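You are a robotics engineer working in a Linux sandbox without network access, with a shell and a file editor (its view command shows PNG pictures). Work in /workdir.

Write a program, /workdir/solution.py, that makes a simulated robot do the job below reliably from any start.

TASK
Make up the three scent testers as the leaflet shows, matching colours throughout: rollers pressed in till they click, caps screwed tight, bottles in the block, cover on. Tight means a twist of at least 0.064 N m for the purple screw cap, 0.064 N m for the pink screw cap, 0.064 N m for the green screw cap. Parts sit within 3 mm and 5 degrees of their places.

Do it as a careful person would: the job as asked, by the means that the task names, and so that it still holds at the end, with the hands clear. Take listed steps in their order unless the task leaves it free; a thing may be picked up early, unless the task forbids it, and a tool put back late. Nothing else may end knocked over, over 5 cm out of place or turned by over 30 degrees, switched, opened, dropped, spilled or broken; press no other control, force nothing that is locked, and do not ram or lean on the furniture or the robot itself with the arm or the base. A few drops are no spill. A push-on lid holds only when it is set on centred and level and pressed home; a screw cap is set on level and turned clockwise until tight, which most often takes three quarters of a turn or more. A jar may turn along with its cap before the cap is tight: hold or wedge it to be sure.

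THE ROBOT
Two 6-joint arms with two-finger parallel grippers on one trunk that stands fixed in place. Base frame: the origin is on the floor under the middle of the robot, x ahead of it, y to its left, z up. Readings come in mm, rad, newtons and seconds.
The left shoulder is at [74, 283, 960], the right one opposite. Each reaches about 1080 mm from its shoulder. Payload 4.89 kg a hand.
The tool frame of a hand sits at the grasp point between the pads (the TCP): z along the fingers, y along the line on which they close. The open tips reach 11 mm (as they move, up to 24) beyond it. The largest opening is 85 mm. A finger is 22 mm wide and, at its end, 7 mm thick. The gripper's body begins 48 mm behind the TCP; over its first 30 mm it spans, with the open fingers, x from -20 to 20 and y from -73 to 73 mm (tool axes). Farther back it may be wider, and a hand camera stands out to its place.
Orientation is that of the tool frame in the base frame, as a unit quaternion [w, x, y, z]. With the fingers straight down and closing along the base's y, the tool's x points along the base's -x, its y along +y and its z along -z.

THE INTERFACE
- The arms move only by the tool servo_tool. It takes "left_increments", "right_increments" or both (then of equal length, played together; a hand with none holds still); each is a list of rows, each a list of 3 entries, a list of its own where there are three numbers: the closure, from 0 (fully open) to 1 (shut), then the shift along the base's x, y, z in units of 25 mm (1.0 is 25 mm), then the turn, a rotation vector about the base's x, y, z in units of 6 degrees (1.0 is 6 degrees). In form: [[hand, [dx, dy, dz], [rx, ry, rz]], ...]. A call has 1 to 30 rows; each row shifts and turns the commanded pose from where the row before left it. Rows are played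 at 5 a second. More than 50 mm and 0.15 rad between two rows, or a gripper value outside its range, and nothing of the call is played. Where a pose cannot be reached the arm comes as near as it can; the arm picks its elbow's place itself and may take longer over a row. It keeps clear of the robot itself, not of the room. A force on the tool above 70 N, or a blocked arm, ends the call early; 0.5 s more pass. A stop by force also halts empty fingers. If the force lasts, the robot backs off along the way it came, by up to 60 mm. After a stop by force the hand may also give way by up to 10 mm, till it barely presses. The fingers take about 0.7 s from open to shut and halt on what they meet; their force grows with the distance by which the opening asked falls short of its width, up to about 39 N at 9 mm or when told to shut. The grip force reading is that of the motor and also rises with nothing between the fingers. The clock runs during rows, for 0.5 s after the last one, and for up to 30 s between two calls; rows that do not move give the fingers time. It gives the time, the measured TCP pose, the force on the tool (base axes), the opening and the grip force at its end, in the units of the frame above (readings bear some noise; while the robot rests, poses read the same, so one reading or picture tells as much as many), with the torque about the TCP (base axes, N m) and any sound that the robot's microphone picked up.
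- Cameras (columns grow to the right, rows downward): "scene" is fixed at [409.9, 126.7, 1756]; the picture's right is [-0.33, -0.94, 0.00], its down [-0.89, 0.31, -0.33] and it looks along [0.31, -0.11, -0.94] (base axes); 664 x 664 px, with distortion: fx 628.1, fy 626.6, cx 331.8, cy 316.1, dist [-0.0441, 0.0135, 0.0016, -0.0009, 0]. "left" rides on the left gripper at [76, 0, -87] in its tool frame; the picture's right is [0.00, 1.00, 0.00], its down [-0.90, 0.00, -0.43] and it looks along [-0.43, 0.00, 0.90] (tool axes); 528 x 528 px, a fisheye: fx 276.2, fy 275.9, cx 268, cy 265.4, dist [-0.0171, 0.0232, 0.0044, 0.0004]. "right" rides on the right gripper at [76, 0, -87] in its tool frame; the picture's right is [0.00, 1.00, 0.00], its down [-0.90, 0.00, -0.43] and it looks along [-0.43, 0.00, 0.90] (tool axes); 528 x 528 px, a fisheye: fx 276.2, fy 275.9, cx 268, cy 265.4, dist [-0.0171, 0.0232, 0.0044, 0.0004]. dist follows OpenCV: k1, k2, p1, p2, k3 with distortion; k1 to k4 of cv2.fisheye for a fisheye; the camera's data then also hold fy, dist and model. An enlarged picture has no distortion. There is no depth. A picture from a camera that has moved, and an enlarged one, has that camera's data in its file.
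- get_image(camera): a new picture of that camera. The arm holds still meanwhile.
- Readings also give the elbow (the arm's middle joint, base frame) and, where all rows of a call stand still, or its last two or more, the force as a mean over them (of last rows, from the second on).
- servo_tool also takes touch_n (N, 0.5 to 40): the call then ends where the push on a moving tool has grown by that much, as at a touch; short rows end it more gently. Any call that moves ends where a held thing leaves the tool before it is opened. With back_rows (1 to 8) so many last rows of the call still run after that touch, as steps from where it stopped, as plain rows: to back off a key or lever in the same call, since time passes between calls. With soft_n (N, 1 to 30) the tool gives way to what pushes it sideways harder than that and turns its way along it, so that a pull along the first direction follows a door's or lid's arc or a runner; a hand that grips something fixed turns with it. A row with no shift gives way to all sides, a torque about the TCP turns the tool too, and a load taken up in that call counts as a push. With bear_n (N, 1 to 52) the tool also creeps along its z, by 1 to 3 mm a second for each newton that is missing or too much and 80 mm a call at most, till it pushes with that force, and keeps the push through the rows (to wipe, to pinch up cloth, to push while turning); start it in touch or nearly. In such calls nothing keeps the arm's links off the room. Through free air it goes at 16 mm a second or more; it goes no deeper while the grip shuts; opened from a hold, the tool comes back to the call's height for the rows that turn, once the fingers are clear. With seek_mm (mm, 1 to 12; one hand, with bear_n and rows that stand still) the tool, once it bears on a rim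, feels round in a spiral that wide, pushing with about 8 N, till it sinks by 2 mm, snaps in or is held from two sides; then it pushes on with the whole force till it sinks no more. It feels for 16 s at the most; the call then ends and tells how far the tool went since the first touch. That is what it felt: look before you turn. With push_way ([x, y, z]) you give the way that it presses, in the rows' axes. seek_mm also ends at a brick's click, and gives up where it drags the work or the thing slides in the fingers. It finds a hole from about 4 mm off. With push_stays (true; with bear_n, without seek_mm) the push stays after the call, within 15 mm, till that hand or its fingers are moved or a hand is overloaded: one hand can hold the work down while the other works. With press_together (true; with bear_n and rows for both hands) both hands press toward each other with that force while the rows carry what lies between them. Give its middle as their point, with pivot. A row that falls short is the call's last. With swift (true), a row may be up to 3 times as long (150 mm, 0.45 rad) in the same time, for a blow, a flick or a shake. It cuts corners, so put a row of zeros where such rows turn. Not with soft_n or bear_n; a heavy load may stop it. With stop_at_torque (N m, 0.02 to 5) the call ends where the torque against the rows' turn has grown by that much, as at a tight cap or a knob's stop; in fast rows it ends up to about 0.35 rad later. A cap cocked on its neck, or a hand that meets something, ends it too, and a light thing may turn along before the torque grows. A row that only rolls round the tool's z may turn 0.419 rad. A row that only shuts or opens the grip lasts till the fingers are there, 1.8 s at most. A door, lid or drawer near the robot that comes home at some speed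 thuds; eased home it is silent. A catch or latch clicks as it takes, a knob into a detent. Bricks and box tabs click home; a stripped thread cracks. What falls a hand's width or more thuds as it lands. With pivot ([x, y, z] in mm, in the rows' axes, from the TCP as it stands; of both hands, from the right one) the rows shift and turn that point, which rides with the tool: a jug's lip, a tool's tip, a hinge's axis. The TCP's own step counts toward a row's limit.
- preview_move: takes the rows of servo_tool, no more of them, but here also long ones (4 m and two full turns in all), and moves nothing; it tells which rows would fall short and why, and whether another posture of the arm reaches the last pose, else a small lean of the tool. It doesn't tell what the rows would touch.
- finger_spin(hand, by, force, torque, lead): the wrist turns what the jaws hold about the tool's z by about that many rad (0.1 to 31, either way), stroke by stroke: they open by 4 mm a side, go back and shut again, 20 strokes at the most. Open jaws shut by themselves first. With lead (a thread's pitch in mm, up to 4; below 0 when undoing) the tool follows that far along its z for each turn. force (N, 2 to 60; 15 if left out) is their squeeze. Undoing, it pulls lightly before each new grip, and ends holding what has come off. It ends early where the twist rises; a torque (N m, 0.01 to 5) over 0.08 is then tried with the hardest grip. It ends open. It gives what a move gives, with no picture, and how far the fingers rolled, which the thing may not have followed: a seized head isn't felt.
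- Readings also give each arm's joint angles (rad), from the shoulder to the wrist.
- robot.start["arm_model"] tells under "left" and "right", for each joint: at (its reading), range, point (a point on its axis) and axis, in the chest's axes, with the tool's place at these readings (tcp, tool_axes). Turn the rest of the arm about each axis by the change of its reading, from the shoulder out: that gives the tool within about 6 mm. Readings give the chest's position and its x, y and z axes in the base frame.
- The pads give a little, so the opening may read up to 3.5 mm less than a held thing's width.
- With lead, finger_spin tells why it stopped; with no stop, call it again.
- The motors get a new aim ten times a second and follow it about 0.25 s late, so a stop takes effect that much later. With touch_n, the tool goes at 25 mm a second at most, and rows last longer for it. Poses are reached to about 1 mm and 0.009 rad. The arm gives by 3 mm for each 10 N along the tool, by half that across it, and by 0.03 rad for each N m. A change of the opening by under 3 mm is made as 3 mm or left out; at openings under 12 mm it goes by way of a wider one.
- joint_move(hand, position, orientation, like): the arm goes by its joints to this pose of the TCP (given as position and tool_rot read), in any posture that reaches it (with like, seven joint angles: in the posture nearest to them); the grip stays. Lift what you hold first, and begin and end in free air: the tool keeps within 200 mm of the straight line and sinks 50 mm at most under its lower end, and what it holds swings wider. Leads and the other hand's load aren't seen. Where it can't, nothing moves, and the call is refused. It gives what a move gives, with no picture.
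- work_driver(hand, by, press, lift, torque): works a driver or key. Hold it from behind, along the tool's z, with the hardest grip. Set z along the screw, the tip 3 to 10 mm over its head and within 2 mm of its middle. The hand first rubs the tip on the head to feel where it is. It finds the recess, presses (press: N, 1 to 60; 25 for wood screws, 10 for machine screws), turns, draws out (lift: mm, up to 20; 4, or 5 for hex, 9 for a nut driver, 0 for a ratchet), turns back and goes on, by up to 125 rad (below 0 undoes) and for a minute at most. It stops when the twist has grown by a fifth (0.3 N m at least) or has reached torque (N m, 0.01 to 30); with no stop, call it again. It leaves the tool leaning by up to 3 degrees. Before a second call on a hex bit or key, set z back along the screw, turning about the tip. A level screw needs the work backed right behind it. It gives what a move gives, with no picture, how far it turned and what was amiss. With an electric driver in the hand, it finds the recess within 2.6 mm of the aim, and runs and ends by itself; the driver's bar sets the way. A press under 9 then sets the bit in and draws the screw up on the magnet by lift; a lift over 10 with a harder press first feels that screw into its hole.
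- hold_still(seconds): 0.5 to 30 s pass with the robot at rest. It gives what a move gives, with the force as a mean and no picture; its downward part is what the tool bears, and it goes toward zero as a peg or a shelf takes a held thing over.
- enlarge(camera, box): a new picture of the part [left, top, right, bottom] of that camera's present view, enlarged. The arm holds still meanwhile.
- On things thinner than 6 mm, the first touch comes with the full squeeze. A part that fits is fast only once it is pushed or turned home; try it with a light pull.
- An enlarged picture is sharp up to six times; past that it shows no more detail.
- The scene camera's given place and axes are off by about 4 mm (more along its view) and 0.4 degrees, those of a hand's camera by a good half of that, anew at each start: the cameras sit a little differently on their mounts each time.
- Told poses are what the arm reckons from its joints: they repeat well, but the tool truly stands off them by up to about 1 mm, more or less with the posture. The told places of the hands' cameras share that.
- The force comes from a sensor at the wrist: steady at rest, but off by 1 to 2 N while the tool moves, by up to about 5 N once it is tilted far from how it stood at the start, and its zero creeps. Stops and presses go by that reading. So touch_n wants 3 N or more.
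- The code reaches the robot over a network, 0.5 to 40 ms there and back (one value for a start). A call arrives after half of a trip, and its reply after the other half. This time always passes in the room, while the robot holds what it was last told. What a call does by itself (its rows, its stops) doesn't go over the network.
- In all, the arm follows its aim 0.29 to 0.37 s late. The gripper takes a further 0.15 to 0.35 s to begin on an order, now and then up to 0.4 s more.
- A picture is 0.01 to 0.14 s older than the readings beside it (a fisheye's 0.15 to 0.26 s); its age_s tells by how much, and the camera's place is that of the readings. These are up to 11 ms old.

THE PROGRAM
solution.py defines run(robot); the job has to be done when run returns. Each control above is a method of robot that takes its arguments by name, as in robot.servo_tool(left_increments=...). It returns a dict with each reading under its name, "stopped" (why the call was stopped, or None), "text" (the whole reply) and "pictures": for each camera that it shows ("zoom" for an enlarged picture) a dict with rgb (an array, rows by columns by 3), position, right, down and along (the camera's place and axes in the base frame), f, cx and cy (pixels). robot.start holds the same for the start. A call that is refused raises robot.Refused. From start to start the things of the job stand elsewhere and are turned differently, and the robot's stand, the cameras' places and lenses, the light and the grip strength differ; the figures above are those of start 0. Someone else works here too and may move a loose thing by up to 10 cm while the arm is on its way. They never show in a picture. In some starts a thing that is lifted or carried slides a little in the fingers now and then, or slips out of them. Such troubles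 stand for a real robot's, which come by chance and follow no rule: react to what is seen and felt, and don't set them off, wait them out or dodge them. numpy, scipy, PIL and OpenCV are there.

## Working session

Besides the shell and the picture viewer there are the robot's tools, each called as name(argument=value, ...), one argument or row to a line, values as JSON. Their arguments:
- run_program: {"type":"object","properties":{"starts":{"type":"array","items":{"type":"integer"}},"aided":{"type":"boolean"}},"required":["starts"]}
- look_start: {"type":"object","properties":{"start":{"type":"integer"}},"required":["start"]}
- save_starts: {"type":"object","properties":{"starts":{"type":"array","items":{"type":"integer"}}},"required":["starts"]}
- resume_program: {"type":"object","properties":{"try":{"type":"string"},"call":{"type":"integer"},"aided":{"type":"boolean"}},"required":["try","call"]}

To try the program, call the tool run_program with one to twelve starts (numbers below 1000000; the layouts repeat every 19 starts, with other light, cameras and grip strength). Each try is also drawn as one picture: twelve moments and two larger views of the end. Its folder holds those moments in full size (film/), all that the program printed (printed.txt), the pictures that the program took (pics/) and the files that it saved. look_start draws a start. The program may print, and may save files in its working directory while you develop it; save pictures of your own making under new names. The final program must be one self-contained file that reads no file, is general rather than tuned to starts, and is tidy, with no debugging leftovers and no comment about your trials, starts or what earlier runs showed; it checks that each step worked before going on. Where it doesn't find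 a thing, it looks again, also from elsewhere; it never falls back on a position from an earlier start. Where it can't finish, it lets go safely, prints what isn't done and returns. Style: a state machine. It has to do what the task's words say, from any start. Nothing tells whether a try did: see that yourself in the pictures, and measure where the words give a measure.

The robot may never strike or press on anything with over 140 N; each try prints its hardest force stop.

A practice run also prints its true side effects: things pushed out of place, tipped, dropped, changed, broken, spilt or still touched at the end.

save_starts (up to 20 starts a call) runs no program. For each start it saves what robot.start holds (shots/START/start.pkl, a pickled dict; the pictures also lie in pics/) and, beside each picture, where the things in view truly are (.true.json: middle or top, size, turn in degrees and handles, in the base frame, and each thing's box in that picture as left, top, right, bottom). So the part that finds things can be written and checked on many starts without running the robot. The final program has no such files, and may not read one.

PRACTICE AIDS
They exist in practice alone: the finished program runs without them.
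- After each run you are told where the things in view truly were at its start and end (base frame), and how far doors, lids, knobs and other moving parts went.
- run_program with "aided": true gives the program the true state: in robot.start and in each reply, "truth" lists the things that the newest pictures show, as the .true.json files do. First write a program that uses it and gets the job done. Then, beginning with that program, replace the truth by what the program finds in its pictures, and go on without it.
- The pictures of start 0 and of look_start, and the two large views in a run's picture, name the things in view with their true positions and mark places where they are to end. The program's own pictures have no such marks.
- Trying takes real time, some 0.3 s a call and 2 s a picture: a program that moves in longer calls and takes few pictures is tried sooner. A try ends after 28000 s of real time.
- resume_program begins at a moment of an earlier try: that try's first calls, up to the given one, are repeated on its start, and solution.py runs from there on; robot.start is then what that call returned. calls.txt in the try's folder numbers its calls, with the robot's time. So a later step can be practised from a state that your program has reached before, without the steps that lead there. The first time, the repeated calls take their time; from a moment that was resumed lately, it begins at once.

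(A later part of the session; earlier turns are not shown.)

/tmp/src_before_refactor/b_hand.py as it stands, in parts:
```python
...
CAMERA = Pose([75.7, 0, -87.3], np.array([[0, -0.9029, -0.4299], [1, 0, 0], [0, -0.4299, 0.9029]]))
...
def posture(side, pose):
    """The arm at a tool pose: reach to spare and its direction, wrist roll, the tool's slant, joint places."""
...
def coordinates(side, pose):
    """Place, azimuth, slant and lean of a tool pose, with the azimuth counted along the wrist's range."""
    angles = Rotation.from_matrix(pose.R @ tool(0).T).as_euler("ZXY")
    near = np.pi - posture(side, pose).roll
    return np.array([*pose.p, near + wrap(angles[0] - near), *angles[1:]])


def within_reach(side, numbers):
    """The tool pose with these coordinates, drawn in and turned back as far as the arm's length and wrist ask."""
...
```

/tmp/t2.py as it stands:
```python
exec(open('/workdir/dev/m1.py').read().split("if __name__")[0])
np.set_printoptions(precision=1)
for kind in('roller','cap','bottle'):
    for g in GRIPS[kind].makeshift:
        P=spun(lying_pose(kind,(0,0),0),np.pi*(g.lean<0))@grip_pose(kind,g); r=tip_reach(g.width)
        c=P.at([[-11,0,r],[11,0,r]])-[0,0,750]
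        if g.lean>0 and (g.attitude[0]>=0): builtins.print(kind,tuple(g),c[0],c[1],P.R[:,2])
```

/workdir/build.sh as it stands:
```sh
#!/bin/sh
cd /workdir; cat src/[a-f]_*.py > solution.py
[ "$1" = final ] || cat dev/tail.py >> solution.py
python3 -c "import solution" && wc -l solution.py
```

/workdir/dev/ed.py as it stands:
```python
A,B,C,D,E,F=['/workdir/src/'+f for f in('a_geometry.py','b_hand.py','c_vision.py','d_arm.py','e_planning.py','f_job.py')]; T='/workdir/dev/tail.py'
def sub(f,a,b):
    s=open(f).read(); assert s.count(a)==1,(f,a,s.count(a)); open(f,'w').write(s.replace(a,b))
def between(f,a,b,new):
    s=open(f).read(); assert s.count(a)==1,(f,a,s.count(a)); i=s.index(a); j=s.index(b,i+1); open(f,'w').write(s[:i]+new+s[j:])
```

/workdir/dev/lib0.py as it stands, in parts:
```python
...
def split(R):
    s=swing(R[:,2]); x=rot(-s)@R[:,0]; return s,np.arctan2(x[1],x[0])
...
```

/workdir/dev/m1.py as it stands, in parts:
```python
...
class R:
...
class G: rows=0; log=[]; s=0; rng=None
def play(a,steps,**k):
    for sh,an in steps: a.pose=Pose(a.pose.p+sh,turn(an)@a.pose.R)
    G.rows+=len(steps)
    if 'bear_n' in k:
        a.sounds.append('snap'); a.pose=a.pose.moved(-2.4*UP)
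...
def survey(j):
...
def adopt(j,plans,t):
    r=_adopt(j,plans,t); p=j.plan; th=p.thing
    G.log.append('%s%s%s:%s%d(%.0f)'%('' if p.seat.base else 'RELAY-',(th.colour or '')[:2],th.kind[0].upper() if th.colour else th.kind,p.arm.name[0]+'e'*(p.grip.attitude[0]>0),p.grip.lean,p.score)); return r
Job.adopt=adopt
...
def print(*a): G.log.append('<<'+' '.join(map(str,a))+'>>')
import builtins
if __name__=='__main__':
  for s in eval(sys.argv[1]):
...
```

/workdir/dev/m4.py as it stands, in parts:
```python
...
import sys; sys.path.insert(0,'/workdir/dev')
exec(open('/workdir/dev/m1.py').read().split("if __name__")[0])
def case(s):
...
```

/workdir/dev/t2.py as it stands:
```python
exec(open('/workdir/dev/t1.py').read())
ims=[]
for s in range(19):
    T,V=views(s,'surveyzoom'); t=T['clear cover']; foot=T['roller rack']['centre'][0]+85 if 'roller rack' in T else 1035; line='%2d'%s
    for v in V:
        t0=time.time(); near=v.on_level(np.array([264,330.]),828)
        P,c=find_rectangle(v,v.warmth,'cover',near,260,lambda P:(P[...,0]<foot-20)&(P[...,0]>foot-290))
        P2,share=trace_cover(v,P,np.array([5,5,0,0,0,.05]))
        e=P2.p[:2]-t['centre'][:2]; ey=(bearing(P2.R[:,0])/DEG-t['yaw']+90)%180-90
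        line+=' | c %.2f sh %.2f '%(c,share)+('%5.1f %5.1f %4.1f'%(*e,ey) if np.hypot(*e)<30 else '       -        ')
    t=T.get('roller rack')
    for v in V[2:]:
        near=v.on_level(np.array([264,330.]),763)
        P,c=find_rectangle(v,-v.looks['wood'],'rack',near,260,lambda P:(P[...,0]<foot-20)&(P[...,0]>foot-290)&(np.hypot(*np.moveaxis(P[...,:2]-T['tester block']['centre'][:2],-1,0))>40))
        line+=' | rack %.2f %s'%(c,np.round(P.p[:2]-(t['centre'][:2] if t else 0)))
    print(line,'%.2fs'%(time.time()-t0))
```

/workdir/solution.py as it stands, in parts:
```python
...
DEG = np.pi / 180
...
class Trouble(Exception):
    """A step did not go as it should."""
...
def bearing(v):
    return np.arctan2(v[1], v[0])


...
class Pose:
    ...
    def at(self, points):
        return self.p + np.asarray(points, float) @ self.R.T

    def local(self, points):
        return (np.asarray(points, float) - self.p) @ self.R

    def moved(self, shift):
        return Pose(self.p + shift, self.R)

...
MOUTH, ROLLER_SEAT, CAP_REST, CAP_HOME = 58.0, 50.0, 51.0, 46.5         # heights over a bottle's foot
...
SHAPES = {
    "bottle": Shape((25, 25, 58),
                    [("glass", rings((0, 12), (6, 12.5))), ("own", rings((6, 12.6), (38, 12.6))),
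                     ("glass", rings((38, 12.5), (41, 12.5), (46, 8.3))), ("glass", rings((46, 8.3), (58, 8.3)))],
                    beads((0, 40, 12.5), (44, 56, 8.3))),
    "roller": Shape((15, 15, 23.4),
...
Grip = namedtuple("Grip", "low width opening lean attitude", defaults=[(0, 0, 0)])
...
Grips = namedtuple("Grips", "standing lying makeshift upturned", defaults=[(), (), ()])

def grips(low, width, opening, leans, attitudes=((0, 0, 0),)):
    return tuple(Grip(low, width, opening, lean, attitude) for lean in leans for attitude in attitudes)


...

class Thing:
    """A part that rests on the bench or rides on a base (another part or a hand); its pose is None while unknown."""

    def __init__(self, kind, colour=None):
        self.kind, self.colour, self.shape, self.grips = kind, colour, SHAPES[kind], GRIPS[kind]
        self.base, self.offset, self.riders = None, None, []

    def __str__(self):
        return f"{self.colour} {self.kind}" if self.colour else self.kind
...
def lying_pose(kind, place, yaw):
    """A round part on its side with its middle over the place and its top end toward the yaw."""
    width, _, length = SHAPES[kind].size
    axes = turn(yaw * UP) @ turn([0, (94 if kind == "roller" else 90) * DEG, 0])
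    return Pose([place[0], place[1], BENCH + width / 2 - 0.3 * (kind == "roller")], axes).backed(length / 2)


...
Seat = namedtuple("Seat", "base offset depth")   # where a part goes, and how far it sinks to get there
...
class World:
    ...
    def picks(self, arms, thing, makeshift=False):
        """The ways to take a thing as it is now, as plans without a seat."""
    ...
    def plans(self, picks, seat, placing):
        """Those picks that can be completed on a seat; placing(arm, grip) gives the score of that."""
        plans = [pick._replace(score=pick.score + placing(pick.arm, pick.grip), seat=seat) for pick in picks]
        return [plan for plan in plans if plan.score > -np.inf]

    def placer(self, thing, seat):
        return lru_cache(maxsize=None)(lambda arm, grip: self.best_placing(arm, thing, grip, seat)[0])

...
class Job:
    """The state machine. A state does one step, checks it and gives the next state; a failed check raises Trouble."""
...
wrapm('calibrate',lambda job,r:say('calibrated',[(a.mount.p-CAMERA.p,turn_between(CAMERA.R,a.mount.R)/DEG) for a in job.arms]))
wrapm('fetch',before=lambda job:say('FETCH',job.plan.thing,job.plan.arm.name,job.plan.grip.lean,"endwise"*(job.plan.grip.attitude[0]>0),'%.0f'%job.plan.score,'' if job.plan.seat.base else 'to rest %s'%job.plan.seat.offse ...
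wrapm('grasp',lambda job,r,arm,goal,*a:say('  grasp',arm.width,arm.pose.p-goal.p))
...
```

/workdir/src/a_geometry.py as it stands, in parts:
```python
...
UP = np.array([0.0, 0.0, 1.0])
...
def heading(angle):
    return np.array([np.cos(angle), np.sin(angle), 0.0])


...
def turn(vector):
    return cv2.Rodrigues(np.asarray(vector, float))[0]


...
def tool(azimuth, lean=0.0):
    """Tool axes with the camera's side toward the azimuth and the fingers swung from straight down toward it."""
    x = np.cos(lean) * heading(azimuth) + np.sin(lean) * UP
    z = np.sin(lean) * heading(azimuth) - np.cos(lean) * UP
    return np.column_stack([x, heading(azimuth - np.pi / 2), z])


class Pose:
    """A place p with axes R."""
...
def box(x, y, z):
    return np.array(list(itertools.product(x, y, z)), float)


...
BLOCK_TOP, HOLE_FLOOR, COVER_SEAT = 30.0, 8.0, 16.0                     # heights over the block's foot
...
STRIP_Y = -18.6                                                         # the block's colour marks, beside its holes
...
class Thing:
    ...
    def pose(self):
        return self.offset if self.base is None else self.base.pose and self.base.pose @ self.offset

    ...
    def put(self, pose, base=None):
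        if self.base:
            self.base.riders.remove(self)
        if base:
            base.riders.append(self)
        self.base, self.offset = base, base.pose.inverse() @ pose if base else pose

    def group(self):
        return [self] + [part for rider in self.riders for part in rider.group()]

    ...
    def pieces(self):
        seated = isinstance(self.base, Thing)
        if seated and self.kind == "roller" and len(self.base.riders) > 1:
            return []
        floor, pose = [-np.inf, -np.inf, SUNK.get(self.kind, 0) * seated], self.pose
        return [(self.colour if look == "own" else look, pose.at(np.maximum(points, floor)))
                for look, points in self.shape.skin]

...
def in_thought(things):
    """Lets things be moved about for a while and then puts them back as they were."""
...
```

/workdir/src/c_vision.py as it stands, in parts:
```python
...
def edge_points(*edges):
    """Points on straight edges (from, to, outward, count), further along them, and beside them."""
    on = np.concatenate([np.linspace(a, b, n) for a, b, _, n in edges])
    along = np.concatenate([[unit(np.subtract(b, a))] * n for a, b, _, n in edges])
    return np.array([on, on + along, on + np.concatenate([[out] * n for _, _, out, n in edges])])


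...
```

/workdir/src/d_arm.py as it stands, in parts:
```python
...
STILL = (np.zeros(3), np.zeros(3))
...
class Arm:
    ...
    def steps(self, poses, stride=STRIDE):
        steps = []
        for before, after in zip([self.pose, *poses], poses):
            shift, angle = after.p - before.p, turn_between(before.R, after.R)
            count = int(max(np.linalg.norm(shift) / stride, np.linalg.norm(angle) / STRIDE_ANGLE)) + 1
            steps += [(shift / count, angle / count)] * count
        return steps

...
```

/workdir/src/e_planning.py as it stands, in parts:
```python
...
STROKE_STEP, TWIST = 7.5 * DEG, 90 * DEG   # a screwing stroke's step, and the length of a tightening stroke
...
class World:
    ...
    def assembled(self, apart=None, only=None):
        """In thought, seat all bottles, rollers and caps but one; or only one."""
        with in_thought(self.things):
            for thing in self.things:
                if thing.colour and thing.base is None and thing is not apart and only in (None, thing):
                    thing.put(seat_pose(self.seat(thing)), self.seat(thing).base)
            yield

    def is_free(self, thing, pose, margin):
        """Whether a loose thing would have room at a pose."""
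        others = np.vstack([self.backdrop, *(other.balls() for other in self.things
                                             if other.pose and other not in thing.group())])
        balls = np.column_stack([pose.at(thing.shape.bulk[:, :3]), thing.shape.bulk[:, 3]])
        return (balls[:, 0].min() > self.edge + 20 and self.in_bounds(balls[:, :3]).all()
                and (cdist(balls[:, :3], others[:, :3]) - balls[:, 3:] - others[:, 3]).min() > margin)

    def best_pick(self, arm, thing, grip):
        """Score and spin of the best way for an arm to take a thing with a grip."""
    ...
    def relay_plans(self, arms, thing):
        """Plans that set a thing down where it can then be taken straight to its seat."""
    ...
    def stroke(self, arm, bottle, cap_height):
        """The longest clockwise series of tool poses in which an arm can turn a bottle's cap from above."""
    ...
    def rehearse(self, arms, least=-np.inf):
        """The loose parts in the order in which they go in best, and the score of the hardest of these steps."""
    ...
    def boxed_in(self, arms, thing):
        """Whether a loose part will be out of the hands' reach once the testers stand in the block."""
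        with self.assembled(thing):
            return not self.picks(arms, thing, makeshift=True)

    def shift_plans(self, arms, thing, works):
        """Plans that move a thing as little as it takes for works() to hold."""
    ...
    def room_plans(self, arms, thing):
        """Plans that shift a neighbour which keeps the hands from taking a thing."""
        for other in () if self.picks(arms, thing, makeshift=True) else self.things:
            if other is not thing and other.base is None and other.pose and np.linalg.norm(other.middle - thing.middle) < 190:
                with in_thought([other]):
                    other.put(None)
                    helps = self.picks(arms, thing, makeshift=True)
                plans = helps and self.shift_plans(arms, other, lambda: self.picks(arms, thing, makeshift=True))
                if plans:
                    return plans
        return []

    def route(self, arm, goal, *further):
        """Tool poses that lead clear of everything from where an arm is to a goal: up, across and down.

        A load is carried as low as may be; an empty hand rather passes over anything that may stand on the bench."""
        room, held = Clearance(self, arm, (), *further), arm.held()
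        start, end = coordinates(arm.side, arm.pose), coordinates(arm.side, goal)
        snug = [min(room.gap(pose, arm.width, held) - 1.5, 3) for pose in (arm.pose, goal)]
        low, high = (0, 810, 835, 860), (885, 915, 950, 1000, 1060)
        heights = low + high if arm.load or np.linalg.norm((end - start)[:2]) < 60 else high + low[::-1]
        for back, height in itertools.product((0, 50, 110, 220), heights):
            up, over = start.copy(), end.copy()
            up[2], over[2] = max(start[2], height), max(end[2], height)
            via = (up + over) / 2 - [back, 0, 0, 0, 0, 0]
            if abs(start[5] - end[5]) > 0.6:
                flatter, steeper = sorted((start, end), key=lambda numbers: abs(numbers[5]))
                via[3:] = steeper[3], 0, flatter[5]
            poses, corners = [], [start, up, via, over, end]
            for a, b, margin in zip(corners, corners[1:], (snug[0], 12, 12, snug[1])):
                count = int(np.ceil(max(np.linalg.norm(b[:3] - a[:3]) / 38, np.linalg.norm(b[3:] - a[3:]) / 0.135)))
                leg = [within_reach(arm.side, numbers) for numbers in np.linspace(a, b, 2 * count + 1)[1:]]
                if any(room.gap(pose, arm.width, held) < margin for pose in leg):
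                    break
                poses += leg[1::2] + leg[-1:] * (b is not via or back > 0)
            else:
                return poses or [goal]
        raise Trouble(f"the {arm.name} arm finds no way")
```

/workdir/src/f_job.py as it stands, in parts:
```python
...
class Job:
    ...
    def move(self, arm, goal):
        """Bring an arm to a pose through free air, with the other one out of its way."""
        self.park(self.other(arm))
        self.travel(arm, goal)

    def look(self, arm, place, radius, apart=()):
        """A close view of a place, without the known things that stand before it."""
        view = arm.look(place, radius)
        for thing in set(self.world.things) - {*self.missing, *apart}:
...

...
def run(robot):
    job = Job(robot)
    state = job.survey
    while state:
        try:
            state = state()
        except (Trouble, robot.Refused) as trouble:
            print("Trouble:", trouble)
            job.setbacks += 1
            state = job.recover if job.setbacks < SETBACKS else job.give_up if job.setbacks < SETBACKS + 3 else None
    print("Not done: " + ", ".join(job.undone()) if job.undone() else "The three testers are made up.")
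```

```bash
cd /workdir && python3 - <<'EOF'
exec(open('/workdir/dev/ed.py').read())
s=open(A).read()
i=s.index("def grips(low"); j=s.index("class Thing:")
s=s[:i]+'''def grips(low, width, opening, leans, spins=(0,), asides=(0,)):
    return tuple(Grip(low, width, opening, lean, (0, 0, spin), aside)
                 for aside in asides for lean in leans for spin in spins)


def endwise(kind):
    """Grips in which the fingers close along a part's axis."""
    length, ways = SHAPES[kind].size[2], ((90, 0), (116, 4), (64, -4), (90, 7), (90, -7), (116, 8), (64, -8))
    return tuple(Grip(length / 2, length - 0.3, length + 7, lean, (roll, 0, 0), aside)
                 for lean, aside in ways for roll in (90, -90))


TOP_GRIP, BODY_GRIP = Grip(CAP_HOME + 19, 22.4, 31, 0), Grip(8, 24.8, 50, 78)   # on a tester's cap and on its bottle
BY_THE_LABEL = grips(14, 24.8, 34, (90, -90, 62, -62, 120, -120), asides=(0, 14, -14))
GRIPS = {
    "bottle": Grips(grips(46, 16.3, 30, (0, 15, 30)), grips(46, 16.3, 30, (76, 62, 50)),
                    BY_THE_LABEL + grips(46, 16.3, 30, (90, -90)) + endwise("bottle")),
    "tester": Grips((TOP_GRIP,), grips(*TOP_GRIP[:3], (76, 62, 50)), BY_THE_LABEL + grips(*TOP_GRIP[:3], (90, -90))),
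    "roller": Grips(grips(7.5, 13.9, 22, (0,)), grips(7.5, 13.9, 22, (84, 78, 74)),
                    grips(7.5, 13.9, 22, (94, -94, 106, -106, -82, 124, -124)) + grips(0, 13.9, 22, (62, -62))
                    + endwise("roller") + grips(-3, 13.9, 20, (118, -118)) + grips(8, 13.9, 20, (68, -68)),
                    grips(7.5, 13.9, 22, (140, 128))),
    "cap": Grips(grips(5, 22.4, 31, (0, 20)), grips(5, 22.4, 31, (72, 60, 48)),
                 grips(5, 22.4, 31, (90, -90, 112, -112, -68, 130, -130, -50))
                 + endwise("cap") + grips(-11, 22.4, 29, (116, -116)) + grips(22, 22.4, 29, (64, -64)),
                 grips(5, 22.4, 31, (140, 128))),
    "cover": Grips(grips(58, 54, 74, (0, 12, -12, 22, -22))),
    "block": Grips(grips(20, 46, 56, (0, 12, -12, 22, -22), (0, 180))),
    "rack": Grips(grips(3, 44, 56, (0, 12, -12), (0, 180), (0, 30, -30))),
}


'''+s[j:]
open(A,'w').write(s)
sub(T,"(job.plan.grip.attitude[0]>0)","(job.plan.grip.attitude[0]!=0)+str(job.plan.grip.aside or '')")
sub('/workdir/dev/m1.py',"(p.grip.attitude[0]>0)","(p.grip.attitude[0]!=0)")
EOF
cat > dev/inject2.py <<'EOF'

# ---- fault injection: lay each roller and cap (and one bottle) at the leaflet's foot first
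SETBACKS=14
DONE=set(); RNG=np.random.default_rng(5); PENDING=[]
_next=Job.next_part
def next_part(job):
    w=job.world
    if PENDING: PENDING.clear(); raise Trouble('injected: forget')
    t=next(x for x in job.order if x.base is None)
    if t in DONE or t.kind not in('roller','cap') or sum(x.kind==t.kind for x in DONE)>=3: return _next(job)
    DONE.add(t); picks=w.picks(job.arms,t,True)
    for k in range(60):
        P=lying_pose(t.kind,w.leaflet.at([-20,RNG.uniform(-150,150),0]),RNG.uniform(0,7))
        l=w.leaflet.local(P.at(t.shape.bulk[:,:3])); P=P.moved((-(l[:,0]+t.shape.bulk[:,3]).max()-1.5)*w.leaflet.R[:,0])
        rest=Seat(None,P,0); plans=w.plans(picks,rest,w.placer(t,rest))
        if plans and all(x.pose is None or x is t or np.linalg.norm((x.middle-P.p)[:2])>50 for x in w.things):
            print('INJECT',t,'yaw %.0f'%(bearing(P.R[:,2])/DEG)); PENDING.append(1); return job.adopt(plans,t)
    return _next(job)
Job.next_part=next_part
_arr=Job.arrange
def arrange(job):
    if PENDING: PENDING.clear()
    return _arr(job)
Job.arrange=arrange
EOF
export OMP_NUM_THREADS=1; (timeout 500 python3 dev/m4.py "range(0,30)" > /tmp/m1.txt 2>&1 & timeout 500 python3 dev/m4.py "range(30,60)" > /tmp/m2.txt 2>&1; wait); tail -qn1 /tmp/m1.txt /tmp/m2.txt; ./build.sh; cat dev/inject2.py >> solution.py
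```

```text
20 of 30 [0, 1, 2, 3, 5, 10, 11, 12, 14, 15, 16, 18, 20, 21, 23, 24, 25, 26, 28, 29]
13 of 30 [33, 34, 35, 36, 39, 40, 41, 43, 44, 45, 49, 56, 57]
1784 solution.py
```

run_program(
  starts=[38,41,45],
  aided=true,
)

```text
start 38: the program ran to its end; ended at 1357 s after 806 calls; force stops 0; side effects: none; picture: runs/033_start38/film.png
truly, at the start (base frame, mm): tester block middle [768.0, 46.0, 765.0], turned 59.0 degrees; purple tester bottle middle [671.0, 389.0, 779.0], turned -87.0 degrees; pink tester bottle middle [785.0, 154.0, 779.0], turned -106.0 degrees; green tester bottle middle [658.0, 206.0, 779.0], turned -92.0 degrees; clear cover middle [801.0, 406.0, 789.0], turned 117.0 degrees; purple roller middle [729.0, -212.0, 757.0], turned -8.0 degrees; purple screw cap middle [666.0, -214.0, 761.0], turned 5.0 degrees; pink roller middle [658.0, -169.0, 757.0], turned 93.0 degrees; pink screw cap middle [718.0, -128.0, 761.0], turned 33.0 degrees; green roller middle [693.0, -73.0, 757.0], turned -172.0 degrees; green screw cap middle [717.0, 219.0, 761.0], turned 112.0 degrees; roller rack middle [800.0, -140.0, 756.0], turned -90.0 degrees
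truly, at the end (base frame, mm): tester block middle [768.0, 46.0, 765.0], turned 59.0 degrees; purple tester bottle middle [746.0, 11.0, 787.0], turned 116.0 degrees; pink tester bottle middle [768.0, 46.0, 787.0], turned 130.0 degrees; green tester bottle middle [790.0, 82.0, 787.0], turned 125.0 degrees; clear cover middle [769.0, 46.0, 805.0], turned -121.0 degrees; purple roller middle [746.0, 11.0, 820.0], turned -180.0 degrees; purple screw cap middle [746.0, 11.0, 820.0], turned -46.0 degrees; pink roller middle [768.0, 46.0, 820.0], turned -62.0 degrees; pink screw cap middle [768.0, 46.0, 820.0], turned -77.0 degrees; green roller middle [790.0, 82.0, 820.0], turned -20.0 degrees; green screw cap middle [790.0, 82.0, 820.0], turned 127.0 degrees
INJECT pink roller yaw 24
Trouble: injected: forget
Trouble: the fingers shut to 0 mm on the pink roller
INJECT green roller yaw -1
Trouble: injected: forget
INJECT purple roller yaw 7
Trouble: injected: forget
INJECT pink cap yaw 0
Trouble: injected: forget
INJECT purple cap yaw -157
Trouble: injected: forget
INJECT green cap yaw -174
Trouble: injected: forget
The three testers are made up.

start 41: the program ran to its end; ended at 1252 s after 747 calls; force stops 0; side effects: none; picture: runs/033_start41/film.png
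truly, at the start (base frame, mm): tester block middle [753.0, 74.0, 765.0], turned -99.0 degrees; purple tester bottle middle [781.0, 182.0, 779.0], turned -116.0 degrees; pink tester bottle middle [837.0, 134.0, 779.0], turned -169.0 degrees; green tester bottle middle [699.0, 286.0, 779.0], turned 94.0 degrees; clear cover middle [831.0, 373.0, 789.0], turned 94.0 degrees; purple roller middle [842.0, -22.0, 757.0], turned 169.0 degrees; purple screw cap middle [777.0, -182.0, 761.0], turned 161.0 degrees; pink roller middle [851.0, -249.0, 757.0], turned -153.0 degrees; pink screw cap middle [786.0, -86.0, 761.0], turned 102.0 degrees; green roller middle [703.0, -183.0, 757.0], turned 16.0 degrees; green screw cap middle [768.0, 255.0, 761.0], turned -87.0 degrees; roller rack middle [850.0, -140.0, 756.0], turned -90.0 degrees
truly, at the end (base frame, mm): tester block middle [753.0, 75.0, 765.0], turned -99.0 degrees; purple tester bottle middle [760.0, 116.0, 787.0], turned 126.0 degrees; pink tester bottle middle [753.0, 75.0, 787.0], turned 19.0 degrees; green tester bottle middle [747.0, 34.0, 787.0], turned -61.0 degrees; clear cover middle [754.0, 74.0, 805.0], turned -99.0 degrees; purple roller middle [760.0, 116.0, 820.0], turned -41.0 degrees; purple screw cap middle [760.0, 116.0, 820.0], turned 131.0 degrees; pink roller middle [753.0, 75.0, 820.0], turned 9.0 degrees; pink screw cap middle [753.0, 75.0, 820.0], turned 110.0 degrees; green roller middle [747.0, 34.0, 820.0], turned 169.0 degrees; green screw cap middle [747.0, 34.0, 820.0], turned 116.0 degrees
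truly, parts that move: spray button slides from 0 (shut) to 4 (open) mm: -0 at the start, -0 to -0 on the way, -0 at the end
INJECT pink roller yaw -162
Trouble: injected: forget
INJECT purple roller yaw 175
Trouble: injected: forget
INJECT green roller yaw 21
Trouble: injected: forget
INJECT pink cap yaw 16
Trouble: injected: forget
INJECT green cap yaw -40
Trouble: injected: forget
Trouble: the green cap is not where it was
INJECT purple cap yaw -20
Trouble: injected: forget
The three testers are made up.

start 45: the program ran to its end; ended at 1166 s after 729 calls; force stops 0; side effects: none; picture: runs/033_start45/film.png
truly, at the start (base frame, mm): tester block middle [795.0, -8.0, 765.0], turned -86.0 degrees; purple tester bottle middle [676.0, 299.0, 779.0], turned -71.0 degrees; pink tester bottle middle [712.0, 189.0, 779.0], turned -120.0 degrees; green tester bottle middle [667.0, -80.0, 779.0], turned 56.0 degrees; clear cover middle [768.0, 360.0, 789.0], turned 91.0 degrees; purple roller middle [687.0, -189.0, 757.0], turned -160.0 degrees; purple screw cap middle [680.0, -132.0, 761.0], turned 29.0 degrees; pink roller middle [799.0, 131.0, 757.0], turned 141.0 degrees; pink screw cap middle [677.0, -246.0, 761.0], turned 6.0 degrees; green roller middle [733.0, -201.0, 757.0], turned -77.0 degrees; green screw cap middle [720.0, 112.0, 761.0], turned -17.0 degrees; roller rack middle [800.0, -190.0, 756.0], turned -90.0 degrees; record card middle [998.0, 264.0, 751.0], turned -88.0 degrees; paper straw middle [1010.0, 428.0, 756.0], turned 176.0 degrees; instruction card middle [1034.0, 413.0, 752.0], turned -90.0 degrees; scent menu middle [1040.0, 420.0, 751.0], turned -91.0 degrees
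truly, at the end (base frame, mm): tester block middle [797.0, -9.0, 765.0], turned -87.0 degrees; purple tester bottle middle [795.0, 33.0, 787.0], turned 131.0 degrees; pink tester bottle middle [797.0, -8.0, 787.0], turned 112.0 degrees; green tester bottle middle [798.0, -51.0, 787.0], turned -63.0 degrees; clear cover middle [797.0, -10.0, 805.0], turned -87.0 degrees; purple roller middle [795.0, 33.0, 820.0], turned -30.0 degrees; purple screw cap middle [795.0, 33.0, 820.0], turned 130.0 degrees; pink roller middle [797.0, -8.0, 820.0], turned 178.0 degrees; pink screw cap middle [797.0, -8.0, 820.0], turned 160.0 degrees; green roller middle [798.0, -51.0, 820.0], turned 135.0 degrees; green screw cap middle [798.0, -51.0, 820.0], turned -23.0 degrees
INJECT pink roller yaw -147
Trouble: injected: forget
INJECT green roller yaw 168
Trouble: injected: forget
INJECT pink cap yaw -150
Trouble: injected: forget
INJECT purple cap yaw -159
Trouble: injected: forget
INJECT green cap yaw -159
Trouble: injected: forget
The three testers are made up.
```

```bash
cd /workdir && python3 - <<'EOF'
exec(open('/workdir/dev/ed.py').read())
sub(A,"((90, 0), (116, 4), (64, -4), (90, 7), (90, -7), (116, 8), (64, -8))","((90, 0), (116, 3), (64, -3), (102, -8), (78, 8))")
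EOF
python3 /tmp/t2.py | grep "90, 0, 0"
export OMP_NUM_THREADS=1; (timeout 500 python3 dev/m4.py "range(0,30)" > /tmp/m1.txt 2>&1 & timeout 500 python3 dev/m4.py "range(30,60)" > /tmp/m2.txt 2>&1; wait); cut -c1-150 /tmp/m1.txt /tmp/m2.txt
```

```text
roller (11.7, 23.099999999999998, 30.4, 90, (90, 0, 0), 0) [-0.5 11.   0.7] [ -0.5 -11.    0.7] [-0.1  0.  -1. ]
roller (11.7, 23.099999999999998, 30.4, 116, (90, 0, 0), 3) [-0.5  5.7  0.7] [  0.2 -14.1  10.3] [-0.1 -0.4 -0.9]
roller (11.7, 23.099999999999998, 30.4, 64, (90, 0, 0), -3) [ 0.2 14.1 10.3] [-0.5 -5.7  0.7] [-0.1  0.4 -0.9]
roller (11.7, 23.099999999999998, 30.4, 102, (90, 0, 0), -8) [-0.5 18.   0.7] [-0.1 -3.5  5.3] [-0.1 -0.2 -1. ]
roller (11.7, 23.099999999999998, 30.4, 78, (90, 0, 0), 8) [-0.1  3.5  5.3] [ -0.5 -18.    0.7] [-0.1  0.2 -1. ]
cap (15.5, 30.7, 38, 90, (90, 0, 0), 0) [ 0.  11.   0.7] [  0.  -11.    0.7] [ 0.  0. -1.]
cap (15.5, 30.7, 38, 116, (90, 0, 0), 3) [-0.   3.6  0.7] [  0.  -16.1  10.3] [ 0.  -0.4 -0.9]
cap (15.5, 30.7, 38, 64, (90, 0, 0), -3) [-0.  16.1 10.3] [-0.  -3.6  0.7] [ 0.   0.4 -0.9]
cap (15.5, 30.7, 38, 102, (90, 0, 0), -8) [ 0.  17.1  0.7] [ 0.  -4.4  5.3] [ 0.  -0.2 -1. ]
cap (15.5, 30.7, 38, 78, (90, 0, 0), 8) [0.  4.4 5.3] [  0.  -17.1   0.7] [ 0.   0.2 -1. ]
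bottle (29.0, 57.7, 65, 90, (90, 0, 0), 0) [ 0.  11.   1.5] [  0.  -11.    1.5] [ 0.  0. -1.]
bottle (29.0, 57.7, 65, 116, (90, 0, 0), 3) [0.  3.1 0.7] [  0.  -16.6  10.3] [ 0.  -0.4 -0.9]
bottle (29.0, 57.7, 65, 64, (90, 0, 0), -3) [-0.  16.6 10.3] [ 0.  -3.1  0.7] [ 0.   0.4 -0.9]
bottle (29.0, 57.7, 65, 102, (90, 0, 0), -8) [ 0.  16.9  0.7] [ 0.  -4.6  5.3] [ 0.  -0.2 -1. ]
bottle (29.0, 57.7, 65, 78, (90, 0, 0), 8) [0.  4.6 5.3] [  0.  -16.9   0.7] [ 0.   0.2 -1. ]
0 FAIL there is no way to han green cap at [858. 175.] yaw -122 up 0 leaflet [-16.  91.] near block 50 
2 FAIL there is no way to han pink cap at [897. -55.] yaw -59 up 0 leaflet [-16.  13.] near rack 145 
3 FAIL there is no way to han green roller at [872.  96.] yaw -31 up -0 leaflet [-13.  30.] near block 87 
10 FAIL there is no way to han pink cap at [994. 109.] yaw -89 up 0 leaflet [-12.  70.] near green cap 57 RELAY-block:l0(22)
11 FAIL there is no way to han purple roller at [939.  14.] yaw 139 up -0 leaflet [-15. -89.] near rack 39 
12 FAIL there is no way to han green roller at [855. -21.] yaw 68 up -0 leaflet [ -8. -34.] near block 24 
18 FAIL there is no way to han purple cap at [895.  85.] yaw 76 up 0 leaflet [-13.  30.] near cover 36 
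20 FAIL there is no way to han purple roller at [936. -67.] yaw -34 up -0 leaflet [-18. -87.] near green cap 41 
21 FAIL there is no way to han purple cap at [ 919. -184.] yaw -123 up 0 leaflet [ -20. -115.] near rack 31 
23 FAIL there is no way to han purple roller at [ 960. -109.] yaw 38 up -0 leaflet [-14. -67.] near block 56 RELAY-block:r0(22)
25 FAIL there is no way to han pink cap at [923. 123.] yaw -54 up 0 leaflet [-16.  96.] near block 7 RELAY-block:l0(20)
28 FAIL there is no way to han pink roller at [887.  37.] yaw 27 up -0 leaflet [-12.  64.] near block 31 
29 FAIL there is no way to han pink roller at [1000.   28.] yaw 95 up -0 leaflet [-9. 16.] near green cap 26 RELAY-block:r-22(19)
13 of 30 [0, 2, 3, 10, 11, 12, 18, 20, 21, 23, 25, 28, 29]
33 FAIL there is no way to han green roller at [893.   9.] yaw 73 up -0 leaflet [ -9. 109.] near block 59 
34 FAIL there is no way to han green roller at [941.  -4.] yaw 132 up -0 leaflet [-12. -55.] near pink cap 32 
35 FAIL there is no way to han purple roller at [788.  28.] yaw -117 up -0 leaflet [-12. -43.] near block 32 
40 FAIL there is no way to han green cap at [ 917. -117.] yaw 133 up 0 leaflet [-17. -24.] near rack 112 
41 FAIL there is no way to han green cap at [867.  87.] yaw -53 up 0 leaflet [-19.  14.] near block 77 
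43 FAIL there is no way to han pink cap at [847. -32.] yaw -124 up 0 leaflet [-18. -12.] near block 93 
44 FAIL there is no way to han pink cap at [937. -99.] yaw -43 up 0 leaflet [ -16. -124.] near rack 20 RELAY-block:l12(18)
45 FAIL there is no way to han purple roller at [ 846. -122.] yaw 84 up -0 leaflet [  -7. -120.] near rack 20 
49 FAIL there is no way to han pink roller at [922.  77.] yaw 39 up -0 leaflet [-14. -26.] near block 22 
57 FAIL there is no way to han purple cap at [837.  12.] yaw -65 up 0 leaflet [-14. -73.] near block 45 
10 of 30 [33, 34, 35, 40, 41, 43, 44, 45, 49, 57]
```

```bash
cd /workdir && grep -B8 -A6 "shut to 0" runs/033_start38/log.txt | cut -c1-170; grep -B4 -A8 "green cap is not" runs/033_start41/log.txt | cut -c1-170; python3 dev/near.py 033 | sed 's/#[0-9]* Trouble: injected: forget//g' | cut -c1-600
```

```text
 228 #158   grasp 14.8 [ 0.3  0.2 -0.1]
 230 #160   lifted err [-1.   0.9 -0.1] 55 tilt 94 tool [0.6 1.2 0.1] w 14.8 F [-0.6  0.5  0.8]
 236 #162   held err [ 0.4 -0.2  1.3] 69 tilt 95 tool [-0.2 -0.1  1.4] w 14.5 F [-0.3  0.4  0. ]
 239 #165    !! ['touch'] [692.7, 62.1, 778.4] [-0.9, -0.4, 1.2]
 239 #165   lowered [ 0.1 -0.6  1.1] F [-0.9 -0.4  1.2]
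 244 #168 FETCH pink roller right 74  19 
 255 #172   hover pink roller err [ 0.1 -0.2  0.2] 74 tilt 94 {'pi': 0.8, 'pa': 0.73} 
 263 #178   grasp 21.9 [-0.2  1.3  5.9]
 263 #178 Trouble: the fingers shut to 0 mm on the pink roller
 287 #201 searched; missing []
 287 #201        pink roller err [-1.4 -1.1  0.2] 74 tilt 94
 287 #201        pink cap err [ 1.  -0.3  0.5] 179 tilt 90
 287 #201 FETCH pink roller left 74  18 
 298 #205   hover pink roller err [ 0.7 -0.5  0.2] 75 tilt 94 {'pi': 0.77, 'pa': 0.83} 
 305 #210   grasp 14.5 [-0.2  0.8  0. ]
 785 #489        green cap err [-1.  -0.6 -0.5] -90 tilt 90
 785 #489 FETCH green cap right 116  40 to rest [709.4 -42.8 761.5]
 791 #492    ** truth moved green screw cap [872.0, 26.0, 762.0] -> [833.0, -37.0, 762.0] 125.0 90
 791 #492   hover green cap err [38.  62.4 -0.5] 14 tilt 90 {'gr': -1.0} None
 791 #492 Trouble: the green cap is not where it was
 815 #505 searched; missing []
 815 #505        purple cap err [-0.7  0.1  0.5] -179 tilt 90
 815 #505        green cap err [-0.5 -0.4 -0.5] -90 tilt 90
 815 #505 FETCH green cap right 72  26 
 821 #508   hover green cap err [-0.   0.4 -0.5] -90 tilt 90 {'gr': 0.91} (1, np.float32(0.044604197))
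 828 #513   grasp 22.0 [-0.4 -0.3  0.4]
 829 #515   lifted err [ 0.2 -0.1  0.6] -90 tilt 90 tool [0.3 0.2 0.5] w 22.0 F [0.3 0.4 1.1]
 835 #517   block [753.   74.1] -99.2 z 0.0 err [-0.   0.1  0. ] -0 0.88
033_start38 |#178 Trouble: the fingers shut to 0 mm on the pink roller|||||
033_start41 |||||#492 Trouble: the green cap is not where it was|
033_start45 ||||
```

```bash
cd /workdir && python3 - <<'EOF'
exec(open('/workdir/dev/ed.py').read())
between(A,"def endwise(kind):","TOP_GRIP, BODY_GRIP =",'''def endwise(length, *ways):
    """Grips in which the fingers close along a part's axis: straight, and leaning either way for each (tilt, aside)."""
    ways = [(0, 0), *((tilt * sign, aside * sign) for tilt, aside in ways for sign in (1, -1))]
    return tuple(Grip(length / 2, length - 0.3, length + 7, 90 + tilt, (roll, 0, 0), aside)
                 for tilt, aside in ways for roll in (90, -90))


''')
sub(A,'endwise("bottle")','endwise(58, (26, 0), (26, -8))')
sub(A,'endwise("cap")','endwise(31, (26, 0), (26, -9))')
sub(A,'''                    + endwise("roller") + grips(-3, 13.9, 20, (118, -118)) + grips(8, 13.9, 20, (68, -68)),''',
'''                    + endwise(23.4, (26, 3), (14, -7))
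                    + grips(-3, 13.9, 20, (118, -118)) + grips(8, 13.9, 20, (68, -68)),''')
sub(A,'''                 + endwise(31, (26, 0), (26, -9)) + grips(-11, 22.4, 29, (116, -116)) + grips(22, 22.4, 29, (64, -64)),''',
'''                 + endwise(31, (26, 0), (26, -9))
                 + grips(-11, 22.4, 29, (116, -116)) + grips(22, 22.4, 29, (64, -64)),''')
EOF
sed -n '/^def endwise/,/^GRIPS/p' src/a_geometry.py
export OMP_NUM_THREADS=1; (timeout 500 python3 dev/m4.py "range(0,30)" > /tmp/m1.txt 2>&1 & timeout 500 python3 dev/m4.py "range(30,60)" > /tmp/m2.txt 2>&1; wait); tail -qn1 /tmp/m1.txt /tmp/m2.txt; ./build.sh final; awk 'length>120' solution.py | wc -l;  awk 'length>130' solution.py | wc -l
```

```text
def endwise(length, *ways):
    """Grips in which the fingers close along a part's axis: straight, and leaning either way for each (tilt, aside)."""
    ways = [(0, 0), *((tilt * sign, aside * sign) for tilt, aside in ways for sign in (1, -1))]
    return tuple(Grip(length / 2, length - 0.3, length + 7, 90 + tilt, (roll, 0, 0), aside)
                 for tilt, aside in ways for roll in (90, -90))


TOP_GRIP, BODY_GRIP = Grip(CAP_HOME + 19, 22.4, 31, 0), Grip(8, 24.8, 50, 78)   # on a tester's cap and on its bottle
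BY_THE_LABEL = grips(14, 24.8, 34, (90, -90, 62, -62, 120, -120), asides=(0, 14, -14))
GRIPS = {
7 of 30 [3, 11, 12, 20, 23, 28, 29]
8 of 30 [33, 34, 35, 40, 43, 44, 45, 49]
1676 solution.py
16
1
```

```bash
cd /workdir && awk 'length>120{print FILENAME":"FNR": "$0}' src/*.py; python3 - <<'EOF'
import ast,re,collections
src=open('/workdir/solution.py').read(); t=ast.parse(src)
words=collections.Counter(re.findall(r'[A-Za-z_]\w*',src))
defs=set()
for n in ast.walk(t):
    if isinstance(n,(ast.FunctionDef,ast.ClassDef)): defs.add(n.name)
    if isinstance(n,ast.Name) and isinstance(n.ctx,ast.Store): defs.add(n.id)
    if isinstance(n,ast.Attribute) and isinstance(n.ctx,ast.Store): defs.add(n.attr)
    if isinstance(n,ast.alias): defs.add(n.asname or n.name)
print('once:',[d for d in defs if words[d]<2])
for f in ast.walk(t):
    if isinstance(f,ast.FunctionDef):
        st={n.id for n in ast.walk(f) if isinstance(n,ast.Name) and isinstance(n.ctx,ast.Store)}|{a.arg for a in f.args.args}
        ld={n.id for n in ast.walk(f) if isinstance(n,ast.Name) and isinstance(n.ctx,ast.Load)}
        if st-ld-{'_','self'}: print(f.name,st-ld-{'_','self'})
EOF
```

```text
src/c_vision.py:117:         pieces = [(look if part in things else None, points) for part in {*things, *company} for look, points in part.pieces()]
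src/c_vision.py:237:     """The edges at which the bright wood of the block's top ends, as seen from a place in its frame; see edge_points."""
src/c_vision.py:247:         edges += [((x + 16 * s, STRIP_Y - 2, BLOCK_TOP), (x + 16 * s, STRIP_Y + 2, BLOCK_TOP), (s, 0, 0), 6) for s in (-1, 1)]
src/c_vision.py:255:     """Put the block exactly in place, by its colours and then by its edges; tells whether it was seen near its place."""
src/c_vision.py:337:     """Which end of a cap faces the camera (0 foot, 1 top) and how much its rim differs from what lies within; or None."""
src/e_planning.py:32:     """The tool's pose in a part's frame. At a strong lean the fingers end just short of the bench under a lying part."""
src/e_planning.py:165:         ways = [(arm, grip, *self.best_pick(arm, thing, grip), rank) for arm in arms for rank, grip in enumerate(options)]
src/e_planning.py:229:         """Where an arm can twist a tester's cap while the helper holds the body: the helper's pose and the twist's ends."""
src/e_planning.py:232:         spots = box(np.arange(self.edge + 70, self.leaflet.p[0] - 60, 40), np.arange(-200, 201, 40), (785, 815, 850, 885))
src/e_planning.py:309:             if other is not thing and other.base is None and other.pose and np.linalg.norm(other.middle - thing.middle) < 190:
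src/f_job.py:12: # where to try round the place where a seat is seen: x along the line on which the fingers close, y where a part may slide
src/f_job.py:67:         before, view = thing.pose, self.look(arm, thing.middle, 0.6 * max(thing.shape.size) + 15 + 8 * len(thing.riders), thing.group())
src/f_job.py:105:             if depth and thing is self.world.cover and arm.pose.p[2] < goal.p[2] + 18:   # a push fit, which holds it up early
src/f_job.py:158:                     self.move(arm, within_reach(arm.side, coordinates(arm.side, Pose(place - CAMERA.p[0] * axes[:, 0], axes))))
src/f_job.py:265:             plans = thing.kind in ("roller", "cap") and world.boxed_in(self.arms, thing) and world.relay_plans(self.arms, thing)
src/f_job.py:374:             stopped = arm.play([(np.zeros(3), -UP * STROKE_STEP * count / (count // 2))] * (count // 2) + [STILL], bear_n=4)
once: ['__matmul__', '__str__']
```

```bash
cd /workdir && python3 - <<'EOF'
exec(open('/workdir/dev/ed.py').read())
sub(C,"""        pieces = [(look if part in things else None, points) for part in {*things, *company} for look, points in part.pieces()]
""","""        pieces = [(look if part in things else None, points)
                  for part in {*things, *company} for look, points in part.pieces()]
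""")
sub(C,'''"""The edges at which the bright wood of the block's top ends, as seen from a place in its frame; see edge_points."""''',
'''"""Points on the edges at which the bright wood of the block's top ends, as seen from a place in its frame."""''')
sub(C,"""        edges += [((x + 16 * s, STRIP_Y - 2, BLOCK_TOP), (x + 16 * s, STRIP_Y + 2, BLOCK_TOP), (s, 0, 0), 6) for s in (-1, 1)]
""","""        edges += [((x + 16 * s, STRIP_Y - 2, BLOCK_TOP), (x + 16 * s, STRIP_Y + 2, BLOCK_TOP), (s, 0, 0), 6)
                  for s in (-1, 1)]
""")
sub(C,"by its colours and then by its edges; tells whether it was seen near its place.","by its colours and then by its edges; tells whether it was seen there.")
sub(C,"and how much its rim differs from what lies within; or None.","and how much its rim differs from the inside; or None.")
sub(E,"The tool's pose in a part's frame. At a strong lean the fingers end just short of the bench under a lying part.","The tool's pose in a part's frame. At a strong lean the fingers end just over the bench if the part lies.")
sub(E,"""        ways = [(arm, grip, *self.best_pick(arm, thing, grip), rank) for arm in arms for rank, grip in enumerate(options)]
""","""        ways = [(arm, grip, *self.best_pick(arm, thing, grip), rank)
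                for arm in arms for rank, grip in enumerate(options)]
""")
sub(E,"Where an arm can twist a tester's cap while the helper holds the body: the helper's pose and the twist's ends.","Where an arm can twist a tester's cap while the helper holds it: the helper's pose and the twist's ends.")
sub(E,"""        spots = box(np.arange(self.edge + 70, self.leaflet.p[0] - 60, 40), np.arange(-200, 201, 40), (785, 815, 850, 885))
""","""        depths = np.arange(self.edge + 70, self.leaflet.p[0] - 60, 40)
        spots = box(depths, np.arange(-200, 201, 40), (785, 815, 850, 885))
""")
between(E,"""        for other in () if self.picks(arms, thing, makeshift=True) else self.things:""","""    def route(self""","""        def can_take():
            return bool(self.picks(arms, thing, makeshift=True))

        if can_take():
            return []
        for other in self.things:
            if other.pose and not other.base and 0 < np.linalg.norm(other.middle - thing.middle) < 190:
                with in_thought([other]):
                    other.put(None)
                    helps = can_take()
                plans = helps and self.shift_plans(arms, other, can_take)
                if plans:
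                    return plans
        return []

""")
sub(F,"# where to try round the place where a seat is seen: x along the line on which the fingers close, y where a part may slide","# where to try round the place of a seat: x along the line on which the fingers close, y where a part may slide")
sub(F,"""        before, view = thing.pose, self.look(arm, thing.middle, 0.6 * max(thing.shape.size) + 15 + 8 * len(thing.riders), thing.group())
""","""        before, radius = thing.pose, 0.6 * max(thing.shape.size) + 15 + 8 * len(thing.riders)
        view = self.look(arm, thing.middle, radius, thing.group())
""")
sub(F,"""            if depth and thing is self.world.cover and arm.pose.p[2] < goal.p[2] + 18:   # a push fit, which holds it up early
                arm.play(arm.steps([arm.pose.moved(-22 * UP)], 2.6), touch_n=20)
""","""            if depth and thing is self.world.cover and arm.pose.p[2] < goal.p[2] + 18:
                arm.play(arm.steps([arm.pose.moved(-22 * UP)], 2.6), touch_n=20)   # the cover is a push fit
""")
sub(F,"""                    self.move(arm, within_reach(arm.side, coordinates(arm.side, Pose(place - CAMERA.p[0] * axes[:, 0], axes))))
""","""                    lookout = Pose(place - CAMERA.p[0] * axes[:, 0], axes)
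                    self.move(arm, within_reach(arm.side, coordinates(arm.side, lookout)))
""")
sub(F,"""            plans = thing.kind in ("roller", "cap") and world.boxed_in(self.arms, thing) and world.relay_plans(self.arms, thing)
""","""            urgent = thing.kind in ("roller", "cap") and world.boxed_in(self.arms, thing)
            plans = urgent and world.relay_plans(self.arms, thing)
""")
sub(F,"""            stopped = arm.play([(np.zeros(3), -UP * STROKE_STEP * count / (count // 2))] * (count // 2) + [STILL], bear_n=4)
""","""            step = np.zeros(3), -UP * STROKE_STEP * count / (count // 2)
            stopped = arm.play([step] * (count // 2) + [STILL], bear_n=4)
""")
sub(F,"""        except (Trouble, robot.Refused) as trouble:
            print("Trouble:", trouble)
""","""        except Exception as trouble:   # a failed check, a refused call or a picture that made no sense
            print(f"{type(trouble).__name__}: {trouble}")
""")
EOF
awk 'length>120{print FILENAME":"FNR": "$0}' src/*.py; sed -n '/def room_plans/,/def route/p' src/e_planning.py; tail -16 src/f_job.py
export OMP_NUM_THREADS=1; (timeout 560 python3 dev/m1.py "range(38,68,2)" > /tmp/m1.txt 2>&1 & timeout 560 python3 dev/m1.py "range(39,68,2)" > /tmp/m2.txt 2>&1; wait); cut -c1-220 /tmp/m1.txt /tmp/m2.txt
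```

```text
    def room_plans(self, arms, thing):
        """Plans that shift a neighbour which keeps the hands from taking a thing."""
        def can_take():
            return bool(self.picks(arms, thing, makeshift=True))

        if can_take():
            return []
        for other in self.things:
            if other.pose and not other.base and 0 < np.linalg.norm(other.middle - thing.middle) < 190:
                with in_thought([other]):
                    other.put(None)
                    helps = can_take()
                plans = helps and self.shift_plans(arms, other, can_take)
                if plans:
                    return plans
        return []

    def route(self, arm, goal, *further):
    def undone(self):
        return [str(thing) for thing in self.world.things
                if thing.kind not in ("block", "rack") and not (isinstance(thing.base, Thing) and thing in self.fast)]


def run(robot):
    job = Job(robot)
    state = job.survey
    while state:
        try:
            state = state()
        except Exception as trouble:   # a failed check, a refused call or a picture that made no sense
            print(f"{type(trouble).__name__}: {trouble}")
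            job.setbacks += 1
            state = job.recover if job.setbacks < SETBACKS else job.give_up if job.setbacks < SETBACKS + 3 else None
    print("Not done: " + ", ".join(job.undone()) if job.undone() else "The three testers are made up.")
38 15s 2037 moved green roller moved purple roller RELAY-puR:re104(45) 
40 14s 1918 moved pink roller moved green roller 
42 18s 2214 moved green roller moved green bottle RELAY-block:r0(22) RELAY-piR:re90(36) RELAY-grR:re64(43) RELAY-grC:le64(45) 
44 13s 1236 moved purple roller moved pink roller RELAY-grR:r-106(41) <<Trouble: there is no room to turn the pink cap>> <<Trouble: there is no room to turn the pink cap>> <<Trouble: there is no room to turn the pink cap
46 11s 1775 moved cover moved rack 
48 14s 2141 moved purple roller moved green bottle RELAY-block:r-22(19) RELAY-puR:l-62(37) 
50 17s 2287 moved block moved pink cap RELAY-puR:r-94(45) RELAY-rack:r0(25) RELAY-piR:re104(44) RELAY-grR:le76(44) RELAY-puC:r-90(43) 
52 12s 2086 moved purple cap moved rack RELAY-piR:l84(42) 
54 15s 2096 moved green bottle moved purple roller RELAY-piR:r-94(45) RELAY-puC:le64(43) 
56 12s 1833 moved purple roller moved pink bottle 
58 10s 1978 moved pink roller moved block 
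60 15s 2194 moved green roller moved green bottle RELAY-grR:l-94(45) RELAY-grC:l90(46) 
62 13s 2059 moved green roller moved rack 
64 14s 1992 moved rack moved purple cap 
66 11s 1960 moved cover moved green bottle 
39 13s 1944 moved pink cap moved green bottle RELAY-piR:r-94(43) 
41 15s 2024 moved green roller moved pink cap RELAY-grC:l90(46) 
43 14s 2073 moved purple cap moved purple roller 
45 14s 1981 moved pink bottle moved rack 
47 11s 1903 moved green bottle moved green bottle 
49 11s 1795 moved rack moved pink roller 
51 13s 1823 moved green bottle moved pink bottle RELAY-grR:r-94(42) 
53 13s 2125 moved green roller moved pink roller RELAY-piR:l-94(44) 
55 12s 1976 moved rack moved purple cap RELAY-grR:re76(44) 
57 13s 2017 moved green bottle moved rack 
59 11s 1874 moved pink roller moved pink cap 
61 15s 2141 moved cover moved cover RELAY-block:r0(22) RELAY-grC:le90(45) 
63 18s 2102 moved pink bottle moved purple roller RELAY-block:l0(19) RELAY-grR:r-106(42) RELAY-puC:r90(45) 
65 10s 1779 moved cover moved pink cap 
67 9s 1946 moved pink roller moved block 
```

```bash
cd /workdir && cat > /tmp/t.py <<'EOF'
exec(open('/workdir/dev/m1.py').read().split("if __name__")[0])
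G.s,G.log,G.rng=44,[],np.random.default_rng(44); j=Job(R); survey(j); w=j.world; j.missing.clear()
for a in j.arms: a.pose=a.home
P=builtins.print
P(G.log,w.block.pose.p,bearing(w.block.pose.R[:,0])/DEG,w.leaflet.p,w.edge,w.rehearse(j.arms)[1])
for t in w.things: P(t,t.middle)
with w.assembled():
    for b in w.bottles.values(): P(b,[[len(w.stroke(a,b,h)) for h in(51,46.5)] for a in j.arms],[round(posture(a.side,Pose(b.pose.at(UP*(89+45)),tool(np.pi))).slack) for a in j.arms])
P([(p.arm.name,p.grip.lean,p.score) for p in w.picks(j.arms,w.block,True)])
for far,yaw,way in itertools.product((20,32,43,75),(0,12,-12,23,-23),(180,135,225,90,270)):
    b=w.block; pose=Pose(b.pose.p+far*heading(way*DEG),turn(yaw*DEG*UP)@b.pose.R)
    if w.is_free(b,pose,10):
        with in_thought([b]): b.put(pose); P(far,yaw,way,round(w.rehearse(j.arms)[1],1))
EOF
python3 /tmp/t.py
```

```text
['moved purple roller', 'moved pink roller'] [889.  61. 750.] 93.0 [955.  16. 750.] 690.7353930580432 -inf
block [889.  61. 765.]
cover [907. 340. 789.]
rack [ 899. -190.  756.]
purple bottle [804.  40. 779.]
pink bottle [780. 155. 779.]
green bottle [747.  38. 779.]
purple roller [798. -70. 757.]
pink roller [841.   2. 757.]
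green roller [808.  94. 757.]
purple cap [851. -55. 762.]
pink cap [ 768. -157.  762.]
green cap [ 791. -272.  762.]
purple bottle [[0, 0], [0, 0]] [-25, -43]
pink bottle [[0, 0], [0, 0]] [-5, -61]
green bottle [[46, 42], [0, 0]] [13, -81]
[('left', 0, np.float64(8.424708172609783)), ('left', 0, np.float64(6.3370373553640365)), ('left', 12, np.float64(5.723525775985504)), ('left', -12, np.float64(5.305251732927573)), ('left', 22, np.float64(3.9920896081435453)), ('left', -22, np.float64(4.29513376114378))]
20 0 90 -inf
20 12 135 -inf
20 12 90 -inf
20 12 270 -inf
20 23 135 -inf
32 0 90 -inf
32 12 90 -inf
32 12 270 -inf
32 -12 90 -inf
32 23 135 -inf
32 23 270 -inf
43 0 90 -inf
43 12 90 -inf
43 12 270 -inf
43 -12 90 2.5
75 0 90 -inf
75 12 90 -inf
75 -12 90 -inf
```

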